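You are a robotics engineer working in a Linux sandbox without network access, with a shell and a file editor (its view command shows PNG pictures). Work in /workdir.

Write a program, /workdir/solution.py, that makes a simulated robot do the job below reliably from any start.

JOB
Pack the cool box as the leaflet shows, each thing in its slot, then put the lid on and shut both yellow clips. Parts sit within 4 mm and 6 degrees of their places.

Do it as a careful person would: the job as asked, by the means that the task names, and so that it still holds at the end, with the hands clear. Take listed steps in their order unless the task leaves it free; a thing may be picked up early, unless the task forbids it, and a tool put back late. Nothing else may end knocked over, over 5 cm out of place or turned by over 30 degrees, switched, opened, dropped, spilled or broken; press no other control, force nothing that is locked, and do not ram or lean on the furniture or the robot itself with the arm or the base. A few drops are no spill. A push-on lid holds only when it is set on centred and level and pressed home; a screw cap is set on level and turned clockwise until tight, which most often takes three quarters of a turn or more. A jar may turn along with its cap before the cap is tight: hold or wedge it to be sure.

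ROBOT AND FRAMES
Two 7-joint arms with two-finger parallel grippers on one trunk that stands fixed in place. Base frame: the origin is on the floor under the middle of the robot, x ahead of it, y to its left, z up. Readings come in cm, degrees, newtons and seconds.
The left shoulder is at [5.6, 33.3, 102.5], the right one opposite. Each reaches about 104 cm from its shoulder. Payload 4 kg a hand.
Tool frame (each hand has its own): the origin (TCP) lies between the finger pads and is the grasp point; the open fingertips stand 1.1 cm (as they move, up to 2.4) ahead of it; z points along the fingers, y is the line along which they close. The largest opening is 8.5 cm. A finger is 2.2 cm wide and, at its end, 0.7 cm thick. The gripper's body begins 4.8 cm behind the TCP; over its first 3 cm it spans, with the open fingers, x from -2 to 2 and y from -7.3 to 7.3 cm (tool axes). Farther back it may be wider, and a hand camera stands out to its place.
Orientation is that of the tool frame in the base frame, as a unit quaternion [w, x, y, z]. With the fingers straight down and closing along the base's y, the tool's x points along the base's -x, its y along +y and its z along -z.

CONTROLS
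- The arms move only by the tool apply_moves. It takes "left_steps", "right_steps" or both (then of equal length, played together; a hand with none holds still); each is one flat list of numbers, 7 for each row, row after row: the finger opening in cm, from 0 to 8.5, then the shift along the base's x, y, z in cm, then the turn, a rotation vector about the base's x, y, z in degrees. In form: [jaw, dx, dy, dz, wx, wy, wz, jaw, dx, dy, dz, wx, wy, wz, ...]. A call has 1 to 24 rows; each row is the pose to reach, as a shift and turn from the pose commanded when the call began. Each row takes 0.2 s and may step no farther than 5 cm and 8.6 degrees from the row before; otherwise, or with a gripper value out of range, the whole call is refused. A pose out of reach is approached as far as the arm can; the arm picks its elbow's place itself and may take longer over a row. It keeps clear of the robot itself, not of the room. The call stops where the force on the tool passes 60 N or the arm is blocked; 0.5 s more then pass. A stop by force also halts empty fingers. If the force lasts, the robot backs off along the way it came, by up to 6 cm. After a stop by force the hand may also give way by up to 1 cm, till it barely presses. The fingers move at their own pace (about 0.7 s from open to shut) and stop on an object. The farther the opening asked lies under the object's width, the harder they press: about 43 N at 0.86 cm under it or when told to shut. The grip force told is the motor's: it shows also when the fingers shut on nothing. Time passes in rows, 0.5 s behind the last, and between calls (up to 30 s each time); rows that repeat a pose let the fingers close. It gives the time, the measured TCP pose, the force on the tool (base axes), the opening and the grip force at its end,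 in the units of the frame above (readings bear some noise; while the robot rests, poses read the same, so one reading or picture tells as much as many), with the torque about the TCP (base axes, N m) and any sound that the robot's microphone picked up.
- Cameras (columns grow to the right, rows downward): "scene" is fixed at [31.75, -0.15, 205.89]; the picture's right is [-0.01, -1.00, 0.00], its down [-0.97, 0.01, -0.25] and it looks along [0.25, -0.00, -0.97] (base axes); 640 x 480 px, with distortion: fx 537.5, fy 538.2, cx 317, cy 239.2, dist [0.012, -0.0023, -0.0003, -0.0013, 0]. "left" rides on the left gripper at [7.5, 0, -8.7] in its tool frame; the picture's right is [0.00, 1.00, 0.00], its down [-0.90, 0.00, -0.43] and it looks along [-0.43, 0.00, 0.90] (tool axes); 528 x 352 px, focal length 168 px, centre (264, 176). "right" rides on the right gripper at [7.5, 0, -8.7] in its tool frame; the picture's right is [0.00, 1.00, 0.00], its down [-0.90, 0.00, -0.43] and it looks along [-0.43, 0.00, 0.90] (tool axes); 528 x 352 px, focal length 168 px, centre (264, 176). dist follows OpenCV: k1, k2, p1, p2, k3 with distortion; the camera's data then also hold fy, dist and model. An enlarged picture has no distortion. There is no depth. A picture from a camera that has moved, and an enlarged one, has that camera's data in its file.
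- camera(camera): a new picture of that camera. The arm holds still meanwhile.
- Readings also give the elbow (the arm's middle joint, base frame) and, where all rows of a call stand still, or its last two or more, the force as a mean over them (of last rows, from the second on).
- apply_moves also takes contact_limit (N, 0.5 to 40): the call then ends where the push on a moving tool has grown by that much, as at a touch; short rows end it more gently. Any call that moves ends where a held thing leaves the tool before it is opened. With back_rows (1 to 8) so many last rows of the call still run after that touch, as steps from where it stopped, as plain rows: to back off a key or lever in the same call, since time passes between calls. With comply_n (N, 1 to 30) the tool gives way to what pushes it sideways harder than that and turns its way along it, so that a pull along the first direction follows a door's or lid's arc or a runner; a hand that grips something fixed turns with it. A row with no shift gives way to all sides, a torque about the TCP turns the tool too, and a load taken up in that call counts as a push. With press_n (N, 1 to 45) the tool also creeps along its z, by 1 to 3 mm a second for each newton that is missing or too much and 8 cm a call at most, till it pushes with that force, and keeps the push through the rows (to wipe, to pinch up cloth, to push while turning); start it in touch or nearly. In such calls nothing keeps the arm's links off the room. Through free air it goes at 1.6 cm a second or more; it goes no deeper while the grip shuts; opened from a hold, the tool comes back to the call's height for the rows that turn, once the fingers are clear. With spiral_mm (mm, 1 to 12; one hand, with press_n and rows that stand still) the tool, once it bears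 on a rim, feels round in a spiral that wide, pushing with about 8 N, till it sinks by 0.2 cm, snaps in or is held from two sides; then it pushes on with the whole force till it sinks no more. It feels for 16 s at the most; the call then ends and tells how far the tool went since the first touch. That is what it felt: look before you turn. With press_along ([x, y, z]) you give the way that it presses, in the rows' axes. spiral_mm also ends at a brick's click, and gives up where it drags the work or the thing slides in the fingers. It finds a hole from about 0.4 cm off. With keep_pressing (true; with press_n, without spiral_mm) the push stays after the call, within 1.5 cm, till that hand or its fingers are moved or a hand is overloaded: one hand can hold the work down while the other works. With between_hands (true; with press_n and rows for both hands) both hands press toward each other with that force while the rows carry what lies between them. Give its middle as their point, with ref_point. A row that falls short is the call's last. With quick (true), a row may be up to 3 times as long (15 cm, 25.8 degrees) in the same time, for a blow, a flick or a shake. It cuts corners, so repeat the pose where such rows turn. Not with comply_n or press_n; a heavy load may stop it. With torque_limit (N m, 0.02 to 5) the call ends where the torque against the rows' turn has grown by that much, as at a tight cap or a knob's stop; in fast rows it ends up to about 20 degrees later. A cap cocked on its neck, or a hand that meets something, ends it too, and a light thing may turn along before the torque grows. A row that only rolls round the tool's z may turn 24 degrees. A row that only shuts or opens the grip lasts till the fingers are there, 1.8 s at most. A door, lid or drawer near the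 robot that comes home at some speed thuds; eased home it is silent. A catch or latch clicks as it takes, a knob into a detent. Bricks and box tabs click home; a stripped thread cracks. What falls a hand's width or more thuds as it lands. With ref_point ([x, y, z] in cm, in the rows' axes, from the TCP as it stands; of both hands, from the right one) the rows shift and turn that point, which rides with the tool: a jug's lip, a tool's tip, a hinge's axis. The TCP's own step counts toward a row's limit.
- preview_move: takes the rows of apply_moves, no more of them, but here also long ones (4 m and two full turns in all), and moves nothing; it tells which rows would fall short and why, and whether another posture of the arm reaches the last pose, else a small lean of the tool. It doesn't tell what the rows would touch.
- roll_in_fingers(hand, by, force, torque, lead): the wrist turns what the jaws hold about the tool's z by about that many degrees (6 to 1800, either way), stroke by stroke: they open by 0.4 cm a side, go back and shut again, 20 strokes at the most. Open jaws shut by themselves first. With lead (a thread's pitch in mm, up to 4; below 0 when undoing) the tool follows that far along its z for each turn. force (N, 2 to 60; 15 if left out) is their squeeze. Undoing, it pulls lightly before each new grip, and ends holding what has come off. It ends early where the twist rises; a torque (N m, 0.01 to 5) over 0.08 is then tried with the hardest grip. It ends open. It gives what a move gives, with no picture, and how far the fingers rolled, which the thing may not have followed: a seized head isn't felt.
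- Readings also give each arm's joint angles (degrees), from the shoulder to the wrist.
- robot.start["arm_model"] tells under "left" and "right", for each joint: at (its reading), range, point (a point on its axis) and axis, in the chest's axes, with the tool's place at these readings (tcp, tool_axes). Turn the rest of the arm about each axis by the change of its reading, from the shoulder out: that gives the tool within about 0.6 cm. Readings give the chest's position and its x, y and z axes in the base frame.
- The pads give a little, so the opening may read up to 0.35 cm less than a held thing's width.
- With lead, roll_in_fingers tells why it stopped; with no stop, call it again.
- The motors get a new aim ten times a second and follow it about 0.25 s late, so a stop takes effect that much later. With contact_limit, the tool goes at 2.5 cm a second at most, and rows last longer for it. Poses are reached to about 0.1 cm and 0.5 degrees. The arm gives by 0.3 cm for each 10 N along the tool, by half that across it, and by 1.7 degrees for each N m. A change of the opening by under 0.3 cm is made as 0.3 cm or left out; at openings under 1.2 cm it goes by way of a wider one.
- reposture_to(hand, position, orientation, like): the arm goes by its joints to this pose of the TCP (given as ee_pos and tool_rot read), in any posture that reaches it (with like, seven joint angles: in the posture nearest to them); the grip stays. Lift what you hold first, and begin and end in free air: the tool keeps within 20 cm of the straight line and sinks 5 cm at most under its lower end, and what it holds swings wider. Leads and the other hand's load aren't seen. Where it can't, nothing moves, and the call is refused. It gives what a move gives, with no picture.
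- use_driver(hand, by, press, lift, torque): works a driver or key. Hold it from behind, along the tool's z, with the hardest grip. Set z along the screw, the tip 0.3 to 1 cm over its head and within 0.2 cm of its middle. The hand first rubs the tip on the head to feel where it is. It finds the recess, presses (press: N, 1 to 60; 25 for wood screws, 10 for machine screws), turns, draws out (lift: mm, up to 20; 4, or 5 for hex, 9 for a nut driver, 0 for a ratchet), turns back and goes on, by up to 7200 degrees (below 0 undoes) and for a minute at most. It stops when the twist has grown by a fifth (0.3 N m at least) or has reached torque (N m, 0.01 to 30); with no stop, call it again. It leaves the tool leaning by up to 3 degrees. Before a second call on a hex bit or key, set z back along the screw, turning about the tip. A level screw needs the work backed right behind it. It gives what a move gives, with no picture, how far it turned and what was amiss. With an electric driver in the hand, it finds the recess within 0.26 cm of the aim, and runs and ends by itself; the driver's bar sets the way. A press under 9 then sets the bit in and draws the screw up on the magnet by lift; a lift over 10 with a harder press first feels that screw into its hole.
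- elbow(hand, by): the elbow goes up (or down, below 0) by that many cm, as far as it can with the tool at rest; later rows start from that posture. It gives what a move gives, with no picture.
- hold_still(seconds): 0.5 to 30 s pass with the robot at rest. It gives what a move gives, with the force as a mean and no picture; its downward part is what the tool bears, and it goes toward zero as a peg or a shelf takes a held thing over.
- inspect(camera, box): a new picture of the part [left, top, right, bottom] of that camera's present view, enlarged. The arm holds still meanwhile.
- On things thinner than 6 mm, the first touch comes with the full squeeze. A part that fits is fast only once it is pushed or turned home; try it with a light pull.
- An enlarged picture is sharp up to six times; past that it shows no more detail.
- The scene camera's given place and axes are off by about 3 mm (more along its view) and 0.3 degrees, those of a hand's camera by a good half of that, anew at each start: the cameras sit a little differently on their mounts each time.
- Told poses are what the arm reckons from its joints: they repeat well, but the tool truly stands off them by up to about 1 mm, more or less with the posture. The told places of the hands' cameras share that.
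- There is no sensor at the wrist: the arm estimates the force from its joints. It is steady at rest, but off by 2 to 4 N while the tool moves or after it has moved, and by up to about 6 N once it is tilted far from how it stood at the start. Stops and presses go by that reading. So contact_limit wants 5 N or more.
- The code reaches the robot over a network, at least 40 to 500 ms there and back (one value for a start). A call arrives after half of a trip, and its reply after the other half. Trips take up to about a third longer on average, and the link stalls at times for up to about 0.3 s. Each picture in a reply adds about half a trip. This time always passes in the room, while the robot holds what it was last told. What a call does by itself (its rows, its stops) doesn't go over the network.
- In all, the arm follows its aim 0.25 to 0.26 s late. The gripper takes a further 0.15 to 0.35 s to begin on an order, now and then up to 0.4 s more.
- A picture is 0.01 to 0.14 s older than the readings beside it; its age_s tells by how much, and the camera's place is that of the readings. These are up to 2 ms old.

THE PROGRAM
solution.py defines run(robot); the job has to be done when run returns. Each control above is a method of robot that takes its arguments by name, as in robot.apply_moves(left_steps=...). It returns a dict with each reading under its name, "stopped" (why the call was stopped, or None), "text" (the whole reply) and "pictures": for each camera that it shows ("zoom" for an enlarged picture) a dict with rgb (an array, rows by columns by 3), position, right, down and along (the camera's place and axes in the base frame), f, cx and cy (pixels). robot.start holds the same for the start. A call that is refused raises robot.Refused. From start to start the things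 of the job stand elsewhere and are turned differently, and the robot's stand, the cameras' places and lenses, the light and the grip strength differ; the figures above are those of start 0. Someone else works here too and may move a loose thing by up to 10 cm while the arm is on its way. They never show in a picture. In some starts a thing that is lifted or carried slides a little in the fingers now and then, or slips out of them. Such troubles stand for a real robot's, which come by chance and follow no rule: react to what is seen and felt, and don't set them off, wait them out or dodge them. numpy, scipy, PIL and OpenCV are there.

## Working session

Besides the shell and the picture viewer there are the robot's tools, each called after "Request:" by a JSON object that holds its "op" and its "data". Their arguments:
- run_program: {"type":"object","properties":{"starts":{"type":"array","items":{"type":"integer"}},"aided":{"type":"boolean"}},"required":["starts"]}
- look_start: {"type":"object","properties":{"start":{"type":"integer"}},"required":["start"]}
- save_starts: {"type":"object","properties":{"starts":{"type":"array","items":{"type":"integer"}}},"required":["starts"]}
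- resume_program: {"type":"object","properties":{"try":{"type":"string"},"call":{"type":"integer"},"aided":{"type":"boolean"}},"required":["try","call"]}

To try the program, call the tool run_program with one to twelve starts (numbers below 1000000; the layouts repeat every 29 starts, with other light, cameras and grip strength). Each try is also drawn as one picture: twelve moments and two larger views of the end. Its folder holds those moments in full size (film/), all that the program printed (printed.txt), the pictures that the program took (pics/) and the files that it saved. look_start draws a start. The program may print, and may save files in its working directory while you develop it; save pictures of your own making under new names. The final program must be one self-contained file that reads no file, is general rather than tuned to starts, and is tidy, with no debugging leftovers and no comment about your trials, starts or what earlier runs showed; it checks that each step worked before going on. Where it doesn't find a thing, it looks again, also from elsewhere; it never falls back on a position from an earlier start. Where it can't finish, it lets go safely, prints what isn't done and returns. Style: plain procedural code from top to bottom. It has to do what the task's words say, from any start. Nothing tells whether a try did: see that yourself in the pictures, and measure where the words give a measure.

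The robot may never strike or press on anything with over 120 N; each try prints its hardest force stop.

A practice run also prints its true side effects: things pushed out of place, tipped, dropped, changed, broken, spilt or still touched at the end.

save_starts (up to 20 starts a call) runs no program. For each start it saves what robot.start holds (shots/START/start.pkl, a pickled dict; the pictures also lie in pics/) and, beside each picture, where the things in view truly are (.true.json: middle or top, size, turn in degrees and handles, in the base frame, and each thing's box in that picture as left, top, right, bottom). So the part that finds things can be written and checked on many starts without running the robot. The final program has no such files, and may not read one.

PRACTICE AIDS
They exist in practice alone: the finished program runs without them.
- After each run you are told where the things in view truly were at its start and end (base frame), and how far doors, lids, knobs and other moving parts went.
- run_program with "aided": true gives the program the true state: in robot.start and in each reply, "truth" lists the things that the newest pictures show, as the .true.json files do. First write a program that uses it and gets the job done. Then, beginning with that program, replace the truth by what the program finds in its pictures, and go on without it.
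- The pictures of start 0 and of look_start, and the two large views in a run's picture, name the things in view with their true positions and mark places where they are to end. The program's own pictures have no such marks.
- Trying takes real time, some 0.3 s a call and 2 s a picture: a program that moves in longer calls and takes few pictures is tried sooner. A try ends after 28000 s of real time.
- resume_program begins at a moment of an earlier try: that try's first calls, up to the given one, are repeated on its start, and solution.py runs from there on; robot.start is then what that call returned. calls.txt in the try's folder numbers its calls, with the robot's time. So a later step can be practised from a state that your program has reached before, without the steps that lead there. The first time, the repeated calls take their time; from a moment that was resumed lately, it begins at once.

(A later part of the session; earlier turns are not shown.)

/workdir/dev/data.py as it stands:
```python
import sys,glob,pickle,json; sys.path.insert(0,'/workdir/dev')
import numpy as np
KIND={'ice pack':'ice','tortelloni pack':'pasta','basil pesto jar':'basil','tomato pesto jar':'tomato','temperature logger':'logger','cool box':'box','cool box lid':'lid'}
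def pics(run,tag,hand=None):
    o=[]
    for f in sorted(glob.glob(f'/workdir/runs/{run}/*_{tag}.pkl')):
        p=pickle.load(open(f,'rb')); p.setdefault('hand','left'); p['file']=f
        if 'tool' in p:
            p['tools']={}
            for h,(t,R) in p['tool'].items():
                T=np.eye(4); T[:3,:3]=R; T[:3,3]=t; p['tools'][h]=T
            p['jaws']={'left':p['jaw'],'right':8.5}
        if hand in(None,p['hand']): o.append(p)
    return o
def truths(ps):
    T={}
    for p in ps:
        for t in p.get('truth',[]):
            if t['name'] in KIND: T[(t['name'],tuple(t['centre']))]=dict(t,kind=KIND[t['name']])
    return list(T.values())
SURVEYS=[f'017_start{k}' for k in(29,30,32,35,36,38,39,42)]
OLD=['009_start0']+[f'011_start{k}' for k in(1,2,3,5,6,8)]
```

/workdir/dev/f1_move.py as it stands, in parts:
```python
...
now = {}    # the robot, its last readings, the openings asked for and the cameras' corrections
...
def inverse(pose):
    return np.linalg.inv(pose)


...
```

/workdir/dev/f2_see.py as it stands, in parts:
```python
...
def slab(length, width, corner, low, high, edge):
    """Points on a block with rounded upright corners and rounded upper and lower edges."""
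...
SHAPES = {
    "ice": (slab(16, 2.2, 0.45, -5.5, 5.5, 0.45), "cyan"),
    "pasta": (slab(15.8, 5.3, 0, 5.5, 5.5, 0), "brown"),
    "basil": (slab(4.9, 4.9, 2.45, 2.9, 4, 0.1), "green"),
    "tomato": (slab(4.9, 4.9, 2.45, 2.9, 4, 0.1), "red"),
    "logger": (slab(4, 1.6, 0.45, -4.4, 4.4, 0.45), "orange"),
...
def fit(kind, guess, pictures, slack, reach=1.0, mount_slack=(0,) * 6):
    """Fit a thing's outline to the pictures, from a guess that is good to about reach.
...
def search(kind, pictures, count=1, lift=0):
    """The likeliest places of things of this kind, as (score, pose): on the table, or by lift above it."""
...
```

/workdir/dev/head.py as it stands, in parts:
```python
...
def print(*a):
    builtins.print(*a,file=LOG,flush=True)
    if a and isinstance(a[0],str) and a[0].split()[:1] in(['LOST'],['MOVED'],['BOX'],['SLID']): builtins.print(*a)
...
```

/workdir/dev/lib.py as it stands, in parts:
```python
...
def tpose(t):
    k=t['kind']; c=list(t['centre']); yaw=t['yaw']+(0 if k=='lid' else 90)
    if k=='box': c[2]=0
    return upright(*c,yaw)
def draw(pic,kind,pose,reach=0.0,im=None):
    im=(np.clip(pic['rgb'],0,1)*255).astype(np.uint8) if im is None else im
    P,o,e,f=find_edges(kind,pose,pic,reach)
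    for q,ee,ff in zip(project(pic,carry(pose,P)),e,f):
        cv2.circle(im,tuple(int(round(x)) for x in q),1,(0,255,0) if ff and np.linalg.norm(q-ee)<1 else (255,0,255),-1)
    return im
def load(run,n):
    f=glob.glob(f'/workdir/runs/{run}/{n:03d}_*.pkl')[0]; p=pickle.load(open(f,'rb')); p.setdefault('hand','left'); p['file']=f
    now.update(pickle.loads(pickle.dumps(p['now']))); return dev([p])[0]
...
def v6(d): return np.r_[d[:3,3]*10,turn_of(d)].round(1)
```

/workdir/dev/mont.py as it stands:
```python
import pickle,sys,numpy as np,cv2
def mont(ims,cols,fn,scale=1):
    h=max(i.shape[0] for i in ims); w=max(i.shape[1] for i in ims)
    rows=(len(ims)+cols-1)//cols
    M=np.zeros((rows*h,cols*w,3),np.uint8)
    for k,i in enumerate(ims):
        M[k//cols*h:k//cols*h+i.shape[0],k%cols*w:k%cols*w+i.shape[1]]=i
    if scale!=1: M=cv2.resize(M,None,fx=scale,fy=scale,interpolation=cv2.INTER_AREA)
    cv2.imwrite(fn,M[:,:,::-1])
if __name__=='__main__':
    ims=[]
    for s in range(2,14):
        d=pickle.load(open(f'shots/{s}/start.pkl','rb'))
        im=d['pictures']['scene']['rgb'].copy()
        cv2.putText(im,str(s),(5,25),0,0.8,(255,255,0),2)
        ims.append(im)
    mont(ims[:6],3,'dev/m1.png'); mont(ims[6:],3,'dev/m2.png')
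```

Request:
{"op": "run_program", "data": {"starts": [58,61,62,63,64,65,67,68,69,70,71,72], "aided": true}}

```text
start 58: the program ran to its end; ended at 964 s after 476 calls; force stops 0; side effects: none; picture: runs/021_start58/film.png
truly, at the start (base frame, cm): cool box middle [70.1, -5.1, 81.0], turned -100.0 degrees; ice pack middle [83.6, 20.7, 79.5], turned -106.0 degrees; ice pack middle [67.5, 47.8, 79.5], turned -87.0 degrees; ice pack middle [63.7, 29.0, 79.5], turned -5.0 degrees; tortelloni pack middle [75.3, 28.6, 79.5], turned -92.0 degrees; tortelloni pack middle [78.1, 37.2, 79.5], turned -93.0 degrees; basil pesto jar middle [57.1, 19.6, 78.0], turned -84.0 degrees; tomato pesto jar middle [55.5, 29.6, 78.0], turned -109.0 degrees; basil pesto jar middle [54.2, 41.4, 78.0], turned -63.0 degrees; temperature logger middle [60.5, 42.1, 78.4], turned -165.0 degrees; cool box lid middle [70.0, -41.5, 77.2], turned 0.0 degrees; cool box right clip middle [67.0, -23.0, 84.6], turned to 115.0 degrees (shut 0.0, open 115.0); cool box left clip middle [73.3, 12.8, 84.6], turned to 115.0 degrees (shut 0.0, open 115.0)
truly, at the end (base frame, cm): cool box middle [70.1, -5.1, 81.0], turned -100.0 degrees; ice pack middle [66.7, -4.4, 81.3], turned -100.0 degrees; ice pack middle [64.9, -15.2, 81.3], turned -100.0 degrees; ice pack middle [68.6, 6.2, 81.3], turned 80.0 degrees; tortelloni pack middle [67.7, 0.8, 81.3], turned 90.0 degrees; tortelloni pack middle [65.7, -9.8, 81.3], turned 90.0 degrees; basil pesto jar middle [79.5, -2.0, 79.8], turned -85.0 degrees; tomato pesto jar middle [78.3, -8.8, 79.8], turned -110.0 degrees; basil pesto jar middle [77.2, -15.7, 79.8], turned -79.0 degrees; temperature logger middle [80.6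, 3.7, 80.2], turned 80.0 degrees; cool box lid middle [70.1, -5.0, 90.4], turned 80.0 degrees; cool box right clip middle [67.5, -20.3, 88.3], turned to -0.0 degrees (shut 0.0, open 115.0)
truly, parts that move: cool box right clip turns from 0 (shut) to 115 (open) degrees: 115 at the start, -0 to 115 on the way, -0 at the end; cool box left clip turns from 0 (shut) to 115 (open) degrees: 115 at the start, -0 to 115 on the way, -0 at the end
The cool box is packed and shut.

start 61: the program ran to its end; ended at 58 s after 37 calls; force stops 0; side effects: none; picture: runs/021_start61/film.png
truly, at the start (base frame, cm): cool box middle [68.3, -3.2, 81.0], turned -75.0 degrees; ice pack middle [75.4, 21.0, 79.5], turned -90.0 degrees; ice pack middle [76.6, 48.1, 79.5], turned -124.0 degrees; ice pack middle [62.3, 29.4, 79.5], turned 7.0 degrees; tortelloni pack middle [81.8, 27.1, 79.5], turned -89.0 degrees; tortelloni pack middle [75.2, 36.1, 79.5], turned -81.0 degrees; basil pesto jar middle [53.1, 21.2, 78.0], turned -85.0 degrees; tomato pesto jar middle [54.0, 29.6, 78.0], turned -83.0 degrees; basil pesto jar middle [57.2, 42.2, 78.0], turned -94.0 degrees; temperature logger middle [63.4, 41.7, 78.4], turned 177.0 degrees; cool box lid middle [68.4, -41.4, 77.2], turned 13.0 degrees; cool box right clip middle [73.1, -20.7, 84.6], turned to 115.0 degrees (shut 0.0, open 115.0); cool box left clip middle [63.4, 14.2, 84.6], turned to 115.0 degrees (shut 0.0, open 115.0)
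truly, at the end (base frame, cm): cool box middle [68.3, -3.2, 81.0], turned -75.0 degrees; ice pack middle [75.4, 21.0, 79.5], turned -90.0 degrees; ice pack middle [76.6, 48.1, 79.5], turned -124.0 degrees; ice pack middle [62.3, 29.4, 79.5], turned 7.0 degrees; tortelloni pack middle [81.8, 27.1, 79.5], turned -89.0 degrees; tortelloni pack middle [75.2, 36.1, 79.5], turned -81.0 degrees; basil pesto jar middle [53.1, 21.2, 78.0], turned -85.0 degrees; tomato pesto jar middle [54.0, 29.6, 78.0], turned -83.0 degrees; basil pesto jar middle [57.2, 42.2, 78.0], turned -94.0 degrees; temperature logger middle [63.4, 41.7, 78.4], turned 177.0 degrees; cool box lid middle [68.4, -41.4, 77.2], turned 13.0 degrees
truly, parts that move: cool box right clip turns from 0 (shut) to 115 (open) degrees: 115 at the start, 115 to 115 on the way, 115 at the end; cool box left clip turns from 0 (shut) to 115 (open) degrees: 115 at the start, 115 to 115 on the way, 115 at the end
Trouble: the cool box is not to be seen
Trouble: the cool box is not to be seen
Trouble: the cool box is not to be seen
Trouble: the cool box is not to be seen
Trouble: the cool box is not to be seen
Not done: measure the cool box with the left camera, pack slot 1 (basil pesto jar), pack slot 2 (tomato pesto jar), pack slot 3 (basil pesto jar), pack slot 4 (temperature logger), pack slot 5 (ice pack), pack slot 6 (ice pack), pack slot 7 (ice pack), pack slot 8 (tortelloni pack), pack slot 9 (tortelloni pack), measure the cool box with the right camera, put the lid on, shut the right clip, shut the left clip

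start 62: the program ran to its end; ended at 60 s after 37 calls; force stops 0; side effects: none; picture: runs/021_start62/film.png
truly, at the start (base frame, cm): cool box middle [67.7, -4.8, 81.0], turned -90.0 degrees; ice pack middle [78.7, 20.1, 79.5], turned -85.0 degrees; ice pack middle [77.3, 46.9, 79.5], turned -106.0 degrees; ice pack middle [63.2, 26.4, 79.5], turned 7.0 degrees; tortelloni pack middle [76.9, 29.6, 79.5], turned -92.0 degrees; tortelloni pack middle [76.1, 38.2, 79.5], turned -87.0 degrees; basil pesto jar middle [56.3, 16.4, 78.0], turned -101.0 degrees; tomato pesto jar middle [53.0, 25.1, 78.0], turned -85.0 degrees; basil pesto jar middle [55.1, 39.8, 78.0], turned -90.0 degrees; temperature logger middle [60.4, 41.7, 78.4], turned 173.0 degrees; cool box lid middle [68.1, -38.4, 77.2], turned 9.0 degrees; cool box left clip middle [67.9, 13.4, 84.6], turned to 115.0 degrees (shut 0.0, open 115.0); cool box right clip middle [67.6, -22.9, 84.6], turned to 115.0 degrees (shut 0.0, open 115.0)
truly, at the end (base frame, cm): cool box middle [67.7, -4.8, 81.0], turned -90.0 degrees; ice pack middle [78.7, 20.1, 79.5], turned -85.0 degrees; ice pack middle [77.3, 46.9, 79.5], turned -106.0 degrees; ice pack middle [63.2, 26.4, 79.5], turned 7.0 degrees; tortelloni pack middle [76.9, 29.6, 79.5], turned -92.0 degrees; tortelloni pack middle [76.1, 38.2, 79.5], turned -87.0 degrees; basil pesto jar middle [56.3, 16.4, 78.0], turned -101.0 degrees; tomato pesto jar middle [53.0, 25.1, 78.0], turned -85.0 degrees; basil pesto jar middle [55.1, 39.8, 78.0], turned -90.0 degrees; temperature logger middle [60.4, 41.7, 78.4], turned 173.0 degrees; cool box lid middle [68.1, -38.4, 77.2], turned 9.0 degrees; cool box right clip middle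 [67.6, -22.9, 84.6], turned to 115.0 degrees (shut 0.0, open 115.0)
truly, parts that move: cool box left clip turns from 0 (shut) to 115 (open) degrees: 115 at the start, 115 to 115 on the way, 115 at the end; cool box right clip turns from 0 (shut) to 115 (open) degrees: 115 at the start, 115 to 115 on the way, 115 at the end
Trouble: the cool box is not to be seen
Trouble: the cool box is not to be seen
Trouble: the cool box is not to be seen
Trouble: the cool box is not to be seen
Trouble: the cool box is not to be seen
Not done: measure the cool box with the left camera, pack slot 1 (basil pesto jar), pack slot 2 (tomato pesto jar), pack slot 3 (basil pesto jar), pack slot 4 (temperature logger), pack slot 5 (ice pack), pack slot 6 (ice pack), pack slot 7 (ice pack), pack slot 8 (tortelloni pack), pack slot 9 (tortelloni pack), measure the cool box with the right camera, put the lid on, shut the right clip, shut the left clip

start 63: the program ran to its end; ended at 692 s after 440 calls; force stops 0; side effects: none; picture: runs/021_start63/film.png
truly, at the start (base frame, cm): cool box middle [70.1, -3.5, 81.0], turned -93.0 degrees; ice pack middle [84.4, 22.8, 79.5], turned -94.0 degrees; ice pack middle [66.1, 48.1, 79.5], turned -89.0 degrees; ice pack middle [63.4, 29.4, 79.5], turned 1.0 degrees; tortelloni pack middle [75.2, 29.6, 79.5], turned -91.0 degrees; tortelloni pack middle [81.0, 37.4, 79.5], turned -90.0 degrees; basil pesto jar middle [53.4, 19.8, 78.0], turned -102.0 degrees; tomato pesto jar middle [55.3, 28.7, 78.0], turned -94.0 degrees; basil pesto jar middle [56.3, 36.4, 78.0], turned -94.0 degrees; temperature logger middle [69.3, 37.9, 78.4], turned 179.0 degrees; cool box lid middle [70.3, -41.3, 77.2], turned -9.0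 degrees; cool box right clip middle [69.1, -21.6, 84.6], turned to 115.0 degrees (shut 0.0, open 115.0); cool box left clip middle [71.1, 14.6, 84.6], turned to 115.0 degrees (shut 0.0, open 115.0)
truly, at the end (base frame, cm): cool box middle [70.1, -3.5, 81.0], turned -93.0 degrees; ice pack middle [66.5, -3.3, 81.3], turned -93.0 degrees; ice pack middle [66.0, -14.2, 81.3], turned -93.0 degrees; ice pack middle [67.1, 7.6, 81.3], turned 87.0 degrees; tortelloni pack middle [66.8, 2.1, 81.3], turned 82.0 degrees; tortelloni pack middle [66.2, -8.6, 81.3], turned 82.0 degrees; basil pesto jar middle [78.9, 0.9, 79.8], turned -80.0 degrees; tomato pesto jar middle [78.6, -6.2, 79.8], turned -87.0 degrees; basil pesto jar middle [78.4, -13.0, 79.8], turned -103.0 degrees; temperature logger middle [79.2, 6.6, 80.2], turned -93.0 degrees; cool box lid middle [70.3, -41.3, 77.2], turned -9.0 degrees
truly, parts that move: cool box right clip turns from 0 (shut) to 115 (open) degrees: 115 at the start, 115 to 115 on the way, 115 at the end; cool box left clip turns from 0 (shut) to 115 (open) degrees: 115 at the start, 115 to 115 on the way, 115 at the end
Trouble: the cool box is not to be seen
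Trouble: the cool box is not to be seen
Trouble: the cool box is not to be seen
Trouble: the cool box is not to be seen
Trouble: the cool box is not to be seen
Not done: measure the cool box with the right camera, put the lid on, shut the right clip, shut the left clip

start 64: the program ran to its end; ended at 813 s after 483 calls; force stops 0; side effects: none; picture: runs/021_start64/film.png
truly, at the start (base frame, cm): cool box middle [68.8, -3.0, 81.0], turned -72.0 degrees; ice pack middle [74.6, 20.9, 79.5], turned -95.0 degrees; ice pack middle [79.9, 45.2, 79.5], turned -88.0 degrees; ice pack middle [62.2, 28.3, 79.5], turned 5.0 degrees; tortelloni pack middle [74.3, 28.7, 79.5], turned -93.0 degrees; tortelloni pack middle [76.4, 37.6, 79.5], turned -83.0 degrees; basil pesto jar middle [53.3, 21.6, 78.0], turned -92.0 degrees; tomato pesto jar middle [54.8, 30.4, 78.0], turned -94.0 degrees; basil pesto jar middle [55.1, 41.8, 78.0], turned -73.0 degrees; temperature logger middle [64.7, 45.2, 78.4], turned -160.0 degrees; cool box lid middle [72.1, -43.5, 77.2], turned -10.0 degrees; cool box left clip middle [63.2, 14.2, 84.6], turned to 115.0 degrees (shut 0.0, open 115.0); cool box right clip middle [74.5, -20.3, 84.6], turned to 115.0 degrees (shut 0.0, open 115.0)
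truly, at the end (base frame, cm): cool box middle [68.8, -3.0, 81.0], turned -72.0 degrees; ice pack middle [69.1, -14.4, 81.3], turned -72.0 degrees; ice pack middle [65.6, -4.2, 81.3], turned -72.0 degrees; ice pack middle [62.3, 6.3, 81.3], turned 108.0 degrees; tortelloni pack middle [63.9, 1.0, 81.3], turned 127.0 degrees; tortelloni pack middle [67.2, -9.4, 81.3], turned 127.0 degrees; basil pesto jar middle [75.7, 4.3, 79.8], turned -49.0 degrees; tomato pesto jar middle [77.8, -2.5, 79.8], turned -66.0 degrees; basil pesto jar middle [80.0, -9.0, 79.8], turned -60.0 degrees; temperature logger middle [73.8, 9.5, 80.2], turned -72.0 degrees; cool box lid middle [69.0, -3.1, 90.4], turned 108.0 degrees
truly, parts that move: cool box left clip turns from 0 (shut) to 115 (open) degrees: 115 at the start, -0 to 115 on the way, -0 at the end; cool box right clip turns from 0 (shut) to 115 (open) degrees: 115 at the start, -0 to 115 on the way, -0 at the end
The cool box is packed and shut.

start 65: the program ran to its end; ended at 931 s after 524 calls; force stops 0; side effects: none; picture: runs/021_start65/film.png
truly, at the start (base frame, cm): cool box middle [67.0, -3.6, 81.0], turned -102.0 degrees; ice pack middle [81.1, 19.2, 79.5], turned -85.0 degrees; ice pack middle [77.6, 44.6, 79.5], turned -84.0 degrees; ice pack middle [63.1, 27.4, 79.5], turned -1.0 degrees; tortelloni pack middle [78.9, 28.6, 79.5], turned -81.0 degrees; tortelloni pack middle [75.9, 38.1, 79.5], turned -88.0 degrees; basil pesto jar middle [56.4, 20.3, 78.0], turned -80.0 degrees; tomato pesto jar middle [53.7, 30.2, 78.0], turned -83.0 degrees; basil pesto jar middle [54.8, 41.1, 78.0], turned -76.0 degrees; temperature logger middle [61.5, 39.3, 78.4], turned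 179.0 degrees; cool box lid middle [68.3, -40.5, 77.2], turned 12.0 degrees; cool box left clip middle [70.9, 14.1, 84.6], turned to 115.0 degrees (shut 0.0, open 115.0); cool box right clip middle [63.1, -21.3, 84.6], turned to 115.0 degrees (shut 0.0, open 115.0)
truly, at the end (base frame, cm): cool box middle [67.0, -3.6, 81.0], turned -102.0 degrees; ice pack middle [61.2, -13.4, 81.3], turned -102.0 degrees; ice pack middle [63.5, -2.9, 81.3], turned 78.0 degrees; tortelloni pack middle [64.7, 2.4, 81.3], turned 74.0 degrees; tortelloni pack middle [62.4, -8.2, 81.3], turned 74.0 degrees; basil pesto jar middle [76.4, -0.8, 79.8], turned -83.0 degrees; tomato pesto jar middle [74.8, -7.7, 79.8], turned -72.0 degrees; basil pesto jar middle [73.4, -14.5, 79.8], turned -94.0 degrees; temperature logger middle [77.6, 4.8, 80.2], turned -102.0 degrees; cool box lid middle [66.9, -3.5, 90.4], turned 78.0 degrees; cool box right clip middle [63.7, -18.7, 88.3], turned to -0.0 degrees (shut 0.0, open 115.0)
truly, parts that move: cool box left clip turns from 0 (shut) to 115 (open) degrees: 115 at the start, -0 to 115 on the way, -0 at the end; cool box right clip turns from 0 (shut) to 115 (open) degrees: 115 at the start, -0 to 115 on the way, -0 at the end
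The cool box is packed and shut.

start 67: the program ran to its end; ended at 793 s after 457 calls; force stops 0; side effects: none; picture: runs/021_start67/film.png
truly, at the start (base frame, cm): cool box middle [65.5, -4.1, 81.0], turned -85.0 degrees; ice pack middle [78.4, 21.0, 79.5], turned -98.0 degrees; ice pack middle [73.9, 45.8, 79.5], turned -101.0 degrees; ice pack middle [64.8, 26.5, 79.5], turned 8.0 degrees; tortelloni pack middle [76.6, 28.6, 79.5], turned -89.0 degrees; tortelloni pack middle [77.8, 37.7, 79.5], turned -89.0 degrees; basil pesto jar middle [57.7, 20.1, 78.0], turned -78.0 degrees; tomato pesto jar middle [52.9, 29.8, 78.0], turned -89.0 degrees; basil pesto jar middle [54.1, 41.4, 78.0], turned -113.0 degrees; temperature logger middle [60.2, 44.0, 78.4], turned -180.0 degrees; cool box lid middle [70.9, -42.4, 77.2], turned 16.0 degrees; cool box right clip middle [67.1, -22.2, 84.6], turned to 115.0 degrees (shut 0.0, open 115.0); cool box left clip middle [63.9, 13.9, 84.6], turned to 115.0 degrees (shut 0.0, open 115.0)
truly, at the end (base frame, cm): cool box middle [65.5, -4.1, 81.0], turned -85.0 degrees; ice pack middle [62.1, -4.5, 81.3], turned -85.0 degrees; ice pack middle [63.0, -15.2, 81.3], turned -85.0 degrees; ice pack middle [61.0, 6.4, 81.3], turned 95.0 degrees; tortelloni pack middle [61.5, 1.0, 81.3], turned 104.0 degrees; tortelloni pack middle [62.5, -9.8, 81.3], turned 104.0 degrees; basil pesto jar middle [73.6, 1.5, 79.8], turned -67.0 degrees; tomato pesto jar middle [74.4, -5.5, 79.8], turned -58.0 degrees; basil pesto jar middle [74.9, -12.6, 79.8], turned -109.0 degrees; temperature logger middle [73.2, 7.0, 80.2], turned -85.0 degrees; cool box lid middle [70.9, -42.4, 77.2], turned 16.0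 degrees; cool box right clip middle [67.1, -22.2, 84.6], turned to 115.0 degrees (shut 0.0, open 115.0)
truly, parts that move: cool box right clip turns from 0 (shut) to 115 (open) degrees: 115 at the start, 115 to 115 on the way, 115 at the end; cool box left clip turns from 0 (shut) to 115 (open) degrees: 115 at the start, 115 to 115 on the way, 115 at the end
Trouble: the basil pesto jar is not where it was seen
nudges ice 4 1
Trouble: the cool box is not to be seen
Trouble: the cool box is not to be seen
Trouble: the cool box is not to be seen
Trouble: the cool box is not to be seen
Trouble: the cool box is not to be seen
Not done: measure the cool box with the right camera, put the lid on, shut the right clip, shut the left clip

start 68: the program ran to its end; ended at 739 s after 430 calls; force stops 0; side effects: none; picture: runs/021_start68/film.png
truly, at the start (base frame, cm): cool box middle [71.0, -4.1, 81.0], turned -102.0 degrees; ice pack middle [83.0, 19.5, 79.5], turned -97.0 degrees; ice pack middle [67.2, 48.7, 79.5], turned -92.0 degrees; ice pack middle [62.0, 27.6, 79.5], turned 1.0 degrees; tortelloni pack middle [74.3, 28.9, 79.5], turned -84.0 degrees; tortelloni pack middle [76.1, 37.3, 79.5], turned -87.0 degrees; basil pesto jar middle [55.2, 20.3, 78.0], turned -86.0 degrees; tomato pesto jar middle [55.7, 30.1, 78.0], turned -93.0 degrees; basil pesto jar middle [57.2, 41.6, 78.0], turned -99.0 degrees; temperature logger middle [63.7, 42.6, 78.4], turned -176.0 degrees; cool box lid middle [67.5, -43.3, 77.2], turned 3.0 degrees; cool box left clip middle [74.9, 13.6, 84.6], turned to 115.0 degrees (shut 0.0, open 115.0); cool box right clip middle [67.1, -21.8, 84.6], turned to 115.0 degrees (shut 0.0, open 115.0)
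truly, at the end (base frame, cm): cool box middle [71.0, -4.1, 81.0], turned -102.0 degrees; ice pack middle [65.3, -14.0, 81.3], turned -102.0 degrees; ice pack middle [67.5, -3.3, 81.3], turned -102.0 degrees; ice pack middle [69.8, 7.3, 81.3], turned 78.0 degrees; tortelloni pack middle [66.3, -8.7, 81.3], turned 73.0 degrees; tortelloni pack middle [68.7, 1.9, 81.3], turned 73.0 degrees; basil pesto jar middle [80.3, -1.3, 79.8], turned -88.0 degrees; tomato pesto jar middle [79.0, -8.0, 79.8], turned -95.0 degrees; basil pesto jar middle [77.3, -14.9, 79.8], turned -117.0 degrees; temperature logger middle [81.8, 4.3, 80.2], turned -102.0 degrees; cool box lid middle [67.5, -43.3, 77.2], turned 3.0 degrees
truly, parts that move: cool box left clip turns from 0 (shut) to 115 (open) degrees: 115 at the start, 115 to 115 on the way, 115 at the end; cool box right clip turns from 0 (shut) to 115 (open) degrees: 115 at the start, 115 to 115 on the way, 115 at the end
Trouble: the cool box is not to be seen
Trouble: the cool box is not to be seen
Trouble: the cool box is not to be seen
Trouble: the cool box is not to be seen
Trouble: the cool box is not to be seen
Not done: measure the cool box with the right camera, put the lid on, shut the right clip, shut the left clip

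start 69: the program ran to its end; ended at 890 s after 491 calls; force stops 0; side effects: none; picture: runs/021_start69/film.png
truly, at the start (base frame, cm): cool box middle [65.6, -4.1, 81.0], turned -97.0 degrees; ice pack middle [80.1, 17.8, 79.5], turned -99.0 degrees; ice pack middle [75.0, 48.3, 79.5], turned -111.0 degrees; ice pack middle [64.7, 26.0, 79.5], turned -10.0 degrees; tortelloni pack middle [78.7, 28.9, 79.5], turned -96.0 degrees; tortelloni pack middle [79.8, 37.3, 79.5], turned -87.0 degrees; basil pesto jar middle [56.5, 19.8, 78.0], turned -57.0 degrees; tomato pesto jar middle [54.6, 30.0, 78.0], turned -85.0 degrees; basil pesto jar middle [55.6, 37.9, 78.0], turned -102.0 degrees; temperature logger middle [64.1, 38.0, 78.4], turned -179.0 degrees; cool box lid middle [66.5, -38.6, 77.2], turned 2.0 degrees; cool box left clip middle [67.7, 13.9, 84.6], turned to 115.0 degrees (shut 0.0, open 115.0); cool box right clip middle [63.5, -22.1, 84.6], turned to 115.0 degrees (shut 0.0, open 115.0)
truly, at the end (base frame, cm): cool box middle [65.6, -4.1, 81.0], turned -97.0 degrees; ice pack middle [62.0, -3.8, 81.3], turned -97.0 degrees; ice pack middle [60.8, -14.6, 81.3], turned -97.0 degrees; tortelloni pack middle [62.6, 1.7, 81.3], turned 79.0 degrees; tortelloni pack middle [61.4, -9.1, 81.3], turned 79.0 degrees; basil pesto jar middle [74.8, -0.4, 79.8], turned -54.0 degrees; tomato pesto jar middle [73.8, -7.4, 79.8], turned -82.0 degrees; basil pesto jar middle [73.2, -14.4, 79.8], turned -113.0 degrees; temperature logger middle [75.3, 5.3, 80.2], turned -97.0 degrees; cool box lid middle [65.5, -4.0, 90.4], turned 83.0 degrees; cool box right clip middle [63.8, -19.5, 88.3], turned to -0.0 degrees (shut 0.0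, open 115.0)
truly, parts that move: cool box left clip turns from 0 (shut) to 115 (open) degrees: 115 at the start, -0 to 115 on the way, -0 at the end; cool box right clip turns from 0 (shut) to 115 (open) degrees: 115 at the start, -0 to 115 on the way, -0 at the end
The cool box is packed and shut.

start 70: the program ran to its end; ended at 1190 s after 673 calls; force stops 0; side effects: none; picture: runs/021_start70/film.png
truly, at the start (base frame, cm): cool box middle [71.1, -1.3, 81.0], turned -92.0 degrees; ice pack middle [75.6, 20.8, 79.5], turned -91.0 degrees; ice pack middle [75.8, 45.3, 79.5], turned -86.0 degrees; ice pack middle [62.2, 29.2, 79.5], turned 0.0 degrees; tortelloni pack middle [76.7, 28.3, 79.5], turned -91.0 degrees; tortelloni pack middle [74.2, 37.9, 79.5], turned -86.0 degrees; basil pesto jar middle [54.6, 20.6, 78.0], turned -82.0 degrees; tomato pesto jar middle [54.1, 29.6, 78.0], turned -72.0 degrees; basil pesto jar middle [54.6, 40.7, 78.0], turned -85.0 degrees; temperature logger middle [64.4, 45.0, 78.4], turned 179.0 degrees; cool box lid middle [70.7, -41.9, 77.2], turned 15.0 degrees; cool box right clip middle [70.5, -19.4, 84.6], turned to 115.0 degrees (shut 0.0, open 115.0); cool box left clip middle [71.7, 16.8, 84.6], turned to 115.0 degrees (shut 0.0, open 115.0)
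truly, at the end (base frame, cm): cool box middle [71.1, -1.3, 81.0], turned -92.0 degrees; ice pack middle [67.2, -12.1, 81.3], turned -92.0 degrees; ice pack middle [67.7, -1.2, 81.3], turned 88.0 degrees; tortelloni pack middle [67.3, -6.7, 81.3], turned 96.0 degrees; tortelloni pack middle [67.7, 4.2, 81.3], turned 96.0 degrees; basil pesto jar middle [79.9, 3.2, 79.8], turned -58.0 degrees; tomato pesto jar middle [79.7, -3.8, 79.8], turned -65.0 degrees; basil pesto jar middle [79.5, -10.9, 79.8], turned -92.0 degrees; temperature logger middle [80.1, 9.0, 80.2], turned -91.0 degrees; cool box lid middle [71.1, -1.2, 90.4], turned 88.0 degrees
truly, parts that move: cool box right clip turns from 0 (shut) to 115 (open) degrees: 115 at the start, 0 to 115 on the way, -0 at the end; cool box left clip turns from 0 (shut) to 115 (open) degrees: 115 at the start, -0 to 115 on the way, -0 at the end
nudges logger 7 1
Trouble: the ice pack does not go into its slot
The cool box is packed and shut.

start 71: the program ran to its end; ended at 60 s after 37 calls; force stops 0; side effects: none; picture: runs/021_start71/film.png
truly, at the start (base frame, cm): cool box middle [66.3, -2.6, 81.0], turned -96.0 degrees; ice pack middle [78.6, 22.3, 79.5], turned -91.0 degrees; ice pack middle [66.4, 48.4, 79.5], turned -87.0 degrees; ice pack middle [62.7, 28.7, 79.5], turned 4.0 degrees; tortelloni pack middle [77.8, 29.6, 79.5], turned -89.0 degrees; tortelloni pack middle [74.2, 38.1, 79.5], turned -94.0 degrees; basil pesto jar middle [56.6, 19.3, 78.0], turned -88.0 degrees; tomato pesto jar middle [54.4, 28.9, 78.0], turned -93.0 degrees; basil pesto jar middle [57.9, 42.5, 78.0], turned -87.0 degrees; temperature logger middle [57.3, 35.5, 78.4], turned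 -161.0 degrees; cool box lid middle [71.6, -39.7, 77.2], turned -2.0 degrees; cool box right clip middle [64.4, -20.6, 84.6], turned to 115.0 degrees (shut 0.0, open 115.0); cool box left clip middle [68.2, 15.4, 84.6], turned to 115.0 degrees (shut 0.0, open 115.0)
truly, at the end (base frame, cm): cool box middle [66.3, -2.6, 81.0], turned -96.0 degrees; ice pack middle [78.6, 22.3, 79.5], turned -91.0 degrees; ice pack middle [66.4, 48.4, 79.5], turned -87.0 degrees; ice pack middle [62.7, 28.7, 79.5], turned 4.0 degrees; tortelloni pack middle [77.8, 29.6, 79.5], turned -89.0 degrees; tortelloni pack middle [74.2, 38.1, 79.5], turned -94.0 degrees; basil pesto jar middle [56.6, 19.3, 78.0], turned -88.0 degrees; tomato pesto jar middle [54.4, 28.9, 78.0], turned -93.0 degrees; basil pesto jar middle [57.9, 42.5, 78.0], turned -87.0 degrees; temperature logger middle [57.3, 35.5, 78.4], turned -161.0 degrees; cool box lid middle [71.6, -39.7, 77.2], turned -2.0 degrees; cool box right clip middle [64.4, -20.6, 84.6], turned to 115.0 degrees (shut 0.0, open 115.0)
truly, parts that move: cool box right clip turns from 0 (shut) to 115 (open) degrees: 115 at the start, 115 to 115 on the way, 115 at the end; cool box left clip turns from 0 (shut) to 115 (open) degrees: 115 at the start, 115 to 115 on the way, 115 at the end
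Trouble: the cool box is not to be seen
Trouble: the cool box is not to be seen
Trouble: the cool box is not to be seen
Trouble: the cool box is not to be seen
Trouble: the cool box is not to be seen
Not done: measure the cool box with the left camera, pack slot 1 (basil pesto jar), pack slot 2 (tomato pesto jar), pack slot 3 (basil pesto jar), pack slot 4 (temperature logger), pack slot 5 (ice pack), pack slot 6 (ice pack), pack slot 7 (ice pack), pack slot 8 (tortelloni pack), pack slot 9 (tortelloni pack), measure the cool box with the right camera, put the lid on, shut the right clip, shut the left clip

start 72: the program ran to its end; ended at 66 s after 37 calls; force stops 0; side effects: none; picture: runs/021_start72/film.png
truly, at the start (base frame, cm): cool box middle [67.1, -2.7, 81.0], turned -79.0 degrees; ice pack middle [78.8, 22.3, 79.5], turned -91.0 degrees; ice pack middle [78.7, 46.5, 79.5], turned -111.0 degrees; ice pack middle [63.3, 29.2, 79.5], turned 1.0 degrees; tortelloni pack middle [78.6, 28.9, 79.5], turned -82.0 degrees; tortelloni pack middle [75.5, 37.0, 79.5], turned -90.0 degrees; basil pesto jar middle [53.9, 21.1, 78.0], turned -81.0 degrees; tomato pesto jar middle [56.5, 28.9, 78.0], turned -85.0 degrees; basil pesto jar middle [53.1, 39.1, 78.0], turned -84.0 degrees; temperature logger middle [64.0, 46.3, 78.4], turned -176.0 degrees; cool box lid middle [67.5, -40.4, 77.2], turned -9.0 degrees; cool box left clip middle [63.5, 15.1, 84.6], turned to 115.0 degrees (shut 0.0, open 115.0); cool box right clip middle [70.7, -20.5, 84.6], turned to 115.0 degrees (shut 0.0, open 115.0)
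truly, at the end (base frame, cm): cool box middle [67.1, -2.7, 81.0], turned -79.0 degrees; ice pack middle [78.8, 22.3, 79.5], turned -91.0 degrees; ice pack middle [78.7, 46.5, 79.5], turned -111.0 degrees; ice pack middle [63.3, 29.2, 79.5], turned 1.0 degrees; tortelloni pack middle [78.6, 28.9, 79.5], turned -82.0 degrees; tortelloni pack middle [75.5, 37.0, 79.5], turned -90.0 degrees; basil pesto jar middle [53.9, 21.1, 78.0], turned -81.0 degrees; tomato pesto jar middle [56.5, 28.9, 78.0], turned -85.0 degrees; basil pesto jar middle [53.1, 39.1, 78.0], turned -84.0 degrees; temperature logger middle [64.0, 46.3, 78.4], turned -176.0 degrees; cool box lid middle [67.5, -40.4, 77.2], turned -9.0 degrees
truly, parts that move: cool box left clip turns from 0 (shut) to 115 (open) degrees: 115 at the start, 115 to 115 on the way, 115 at the end; cool box right clip turns from 0 (shut) to 115 (open) degrees: 115 at the start, 115 to 115 on the way, 115 at the end
Trouble: the cool box is not to be seen
Trouble: the cool box is not to be seen
Trouble: the cool box is not to be seen
Trouble: the cool box is not to be seen
Trouble: the cool box is not to be seen
Not done: measure the cool box with the left camera, pack slot 1 (basil pesto jar), pack slot 2 (tomato pesto jar), pack slot 3 (basil pesto jar), pack slot 4 (temperature logger), pack slot 5 (ice pack), pack slot 6 (ice pack), pack slot 7 (ice pack), pack slot 8 (tortelloni pack), pack slot 9 (tortelloni pack), measure the cool box with the right camera, put the lid on, shut the right clip, shut the left clip
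```

```bash
cd /workdir/dev; grep -h "find box" ../runs/021_start*/log.txt | awk '{print $4}' | tr '\n' ' '; echo; head -5 ../runs/021_start61/log.txt; cat > s1.py <<'E'
from lib import *
ims=[]
for k in(61,62,71,72,63,67):
    r=f'021_start{k}'; f=sorted(glob.glob(f'/workdir/runs/{r}/*_boxview.pkl'))[-3]
    p=load(r,int(f.split('/')[-1][:3])); sc,g=search('box',[p])[0]
    X,s,_=fit('box',g,[p],(2,2,0,0,0,5),1.5); t=[t for t in truths([p['src']]) if t['kind']=='box'][0]
    print(k,round(sc,2),v6(inverse(tpose(t))@g),round(s,2),v6(inverse(tpose(t))@X),now['balance'])
    ims.append(cv2.resize(draw(p,'box',X),(792,528)))
mont(ims,2,'m1.png')
E
python s1.py
```

```text
0.76 0.98 0.98 0.49 0.53 0.53 0.49 0.49 0.52 0.49 0.49 0.53 0.49 0.49 0.53 0.49 0.49 0.53 0.50 0.60 0.56 0.50 0.53 0.56 0.50 0.60 0.53 0.49 0.61 0.58 0.50 0.63 0.56 0.51 0.56 0.97 0.51 0.49 0.51 0.51 0.49 0.50 0.51 0.49 0.50 0.51 0.49 0.50 0.51 0.49 0.50 0.61 0.99 1.00 1.00 0.70 0.51 0.52 0.73 0.96 0.74 0.52 0.64 0.56 0.52 0.55 0.56 0.52 0.57 0.56 0.52 0.61 0.56 0.52 0.58 0.56 1.00 0.51 0.50 0.51 0.51 0.50 0.51 0.53 0.50 0.51 0.56 0.50 0.51 0.50 0.50 0.51 0.75 0.54 0.53 0.74 0.97 1.00 1.00 1.00 0.51 0.49 0.53 0.51 0.49 0.53 0.51 0.49 0.53 0.50 0.49 0.53 0.52 0.49 0.54 0.49 0.49 0.53 0.49 0.49 0.53 0.49 0.49 0.53 0.49 0.49 0.53 0.49 0.49 0.53 
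[12/1]   find box 0.49 err [2.1 0.3 0. ] yaw 0.4 tilt 0.0/0
[14/2]   find box 0.53 err [ 2.4 -0.   0. ] yaw 0.4 tilt 0.0/0
[18/3]   find box 0.53 err [1.9 1.3 0. ] yaw 0.4 tilt 0.0/0
[18/3] TROUBLE the cool box is not to be seen
[21/5]   find box 0.49 err [2.6 0.3 0. ] yaw 0.4 tilt 0.0/0
61 0.76 [ 0.   2.1  0.   0.   0.  -1. ] 0.49 [2.3 0.2 0.  0.  0.  0.4] {'left': array([0.96, 0.98, 1.07], dtype=float32)}
62 0.79 [ 0.5  0.5  0.   0.   0.  -2. ] 0.5 [ 1.9 -0.8  0.   0.   0.  -0.3] {'left': array([1.02, 0.99, 0.99], dtype=float32)}
71 0.86 [-0.6  0.9  0.   0.   0.   0. ] 0.52 [ 1.5 -1.9  0.   0.   0.  -0.1] {'left': array([0.96, 1.01, 1.04], dtype=float32)}
72 0.84 [-0.6  2.2  0.   0.   0.  -1. ] 0.49 [ 1.9 -0.5  0.   0.   0.   0.4] {'left': array([0.99, 0.98, 1.03], dtype=float32)}
63 0.9 [1.5 0.1 0.  0.  0.  1. ] 0.51 [ 2.9  1.5  0.   0.   0.  -0. ] {'left': array([0.97, 1.  , 1.04], dtype=float32), 'right': array([0.97, 0.99, 1.04], dtype=float32)}
67 0.58 [0.3 3.5 0.  0.  0.  1. ] 0.52 [ 0.2  3.3  0.   0.   0.  -0. ] {'left': array([0.99, 0.98, 1.03], dtype=float32), 'right': array([0.92, 1.  , 1.1 ], dtype=float32)}
```

View /workdir/dev/m1.png

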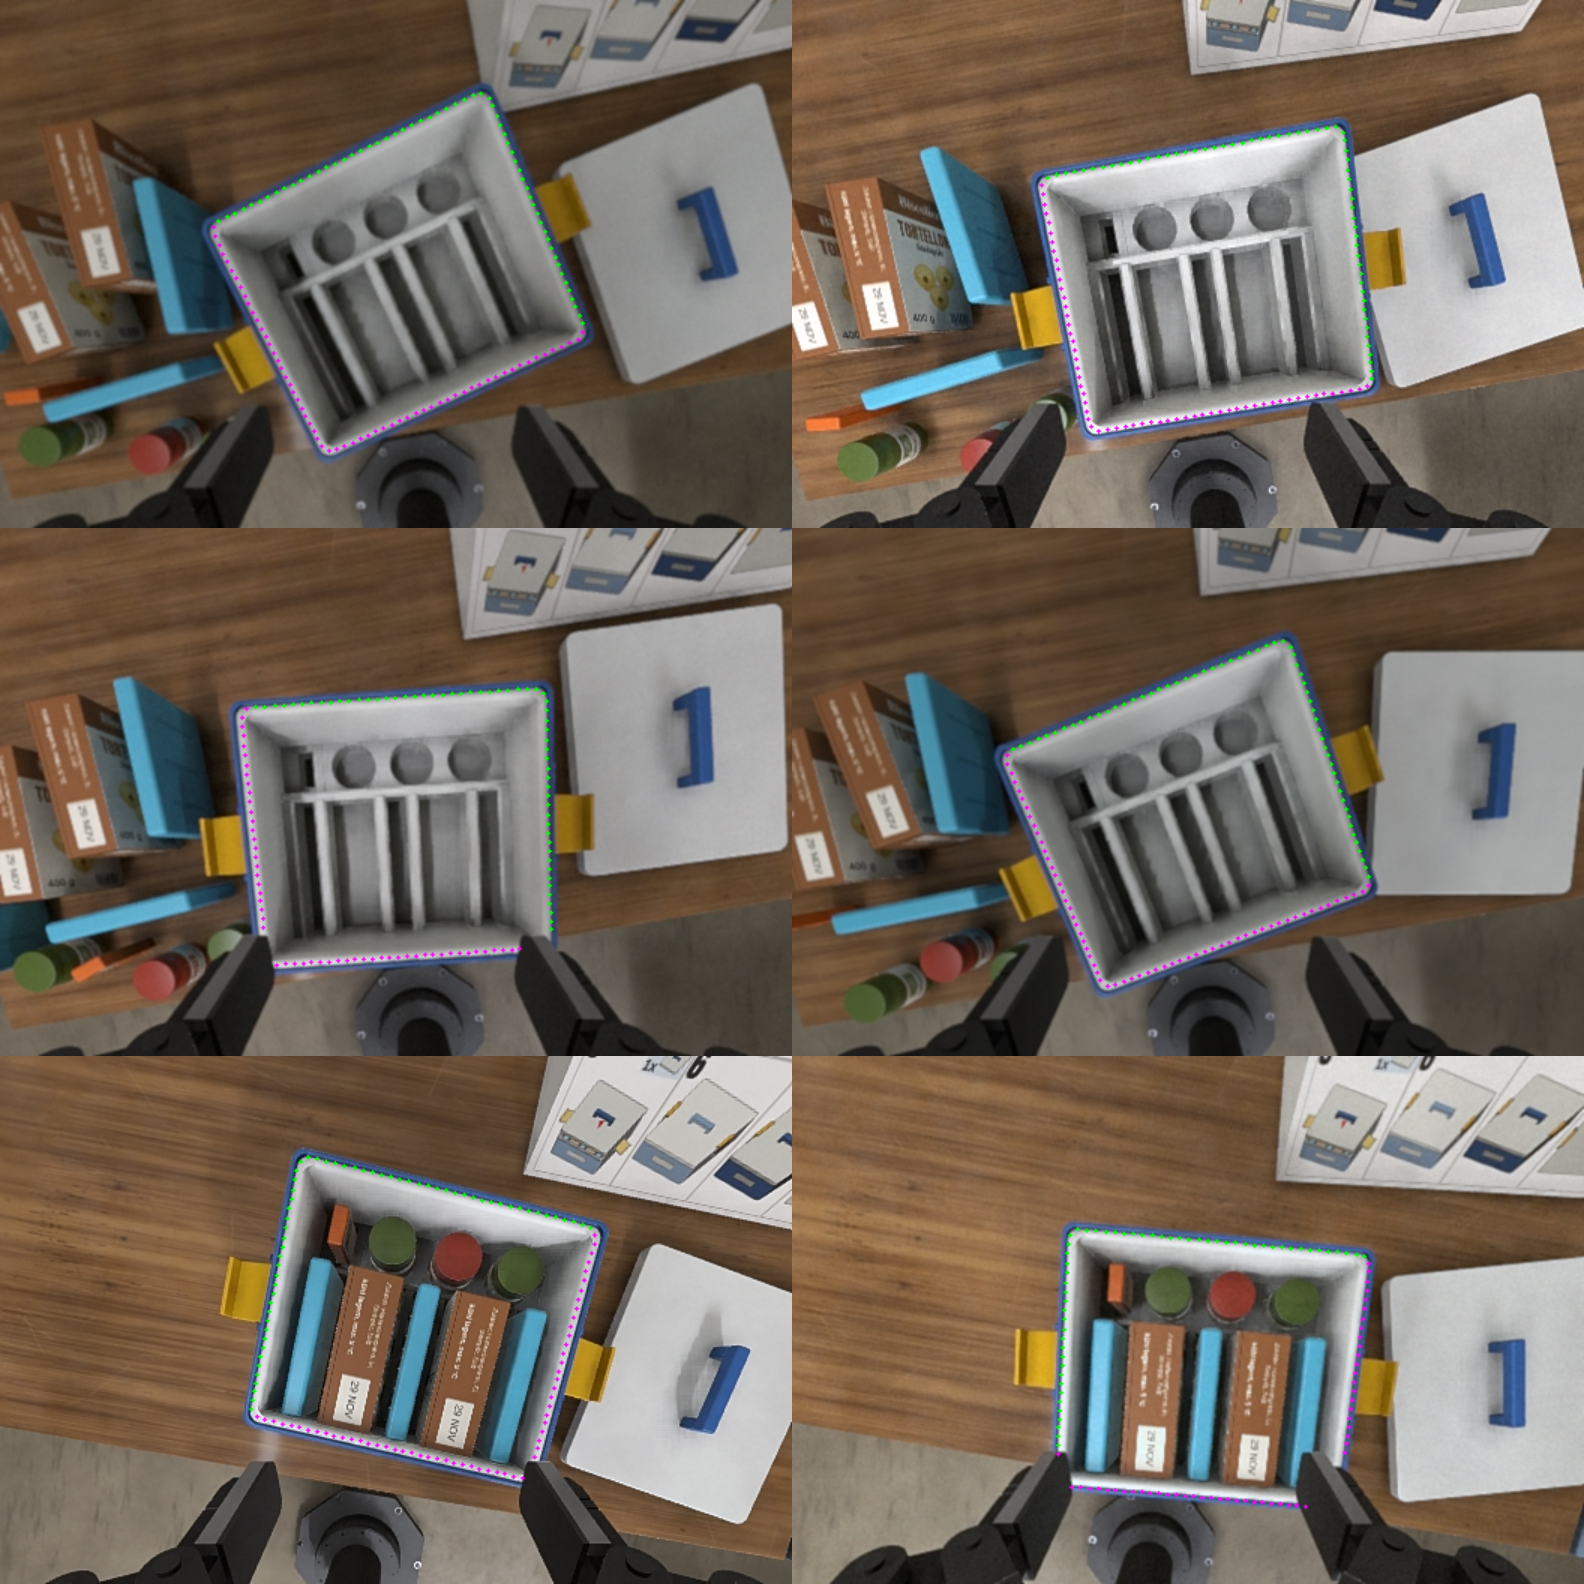

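```bash
cd /workdir/dev; cat > t_box.py <<'E'
from lib import *
import os
D=[]
for r in sorted(glob.glob('/workdir/runs/02[01]_start*')):
    seen=set()
    for f in sorted(glob.glob(r+'/*_boxview.pkl')+glob.glob(r+'/*_cal.pkl')):
        raw=pickle.load(open(f,'rb')); key=(raw['hand'],f[-7:])
        if key in seen: continue
        seen.add(key); p=load(os.path.basename(r),int(os.path.basename(f)[:3])); t=[t for t in truths([raw]) if t['kind']=='box'][0]
        D.append((os.path.basename(r),raw['hand'],f[-7:-4],{k:v for k,v in p.items() if k!='src'},tpose(t)))
pickle.dump(D,open('/tmp/box.pkl','wb'))
E
python t_box.py; cat > t_box2.py <<'E'
from lib import *
D=pickle.load(open('/tmp/box.pkl','rb'))
for a in eval(sys.argv[1]):
    SHAPES['box']=(slab(*a),'white'); R={}
    for r,h,tag,p,X in D:
        H,s,m=fit('box',X,[p],(2,2,1,0,0,5),1.0); R.setdefault(tag,{})[r,h]=[*v6(inverse(X)@H)[:3],s]
    print(a)
    for tag,v in R.items(): v=np.array(list(v.values())); print(' ',tag,len(v),v.mean(0),v.std(0),v[:,3].min())
    both=[(R['iew'][k][2],R['cal'][k][2]) for k in R['cal']]; print(np.array(both).T.round(1))
E
python t_box2.py "[(25.2,29,1.2,87.15,87.85,0.35)]"
```

```text
(25.2, 29, 1.2, 87.15, 87.85, 0.35)
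  iew 32 [-0.04  0.16  1.13  0.99] [1.69 1.72 2.17 0.01] 0.9469026548672567
  cal 25 [-0.15 -0.12  1.22  1.  ] [1.58 1.5  1.69 0.  ] 1.0
[[ 1.5  2.1 -0.3  1.3  1.   1.1 -0.8  1.2  2.6  2.4  0.   2.9  1.6 -0.4 -2.7  2.3  0.4 -2.2  3.1  2.2 -0.4  2.3  3.1 -0.9 -0.8]
 [ 2.2  2.  -0.1  1.9  1.1  1.3 -0.4  0.5  3.1  3.   0.6  3.2  2.4 -0.7 -1.6  2.7  0.9 -2.2  3.7  2.3 -0.6  2.5  3.9 -0.9 -0.4]]
```

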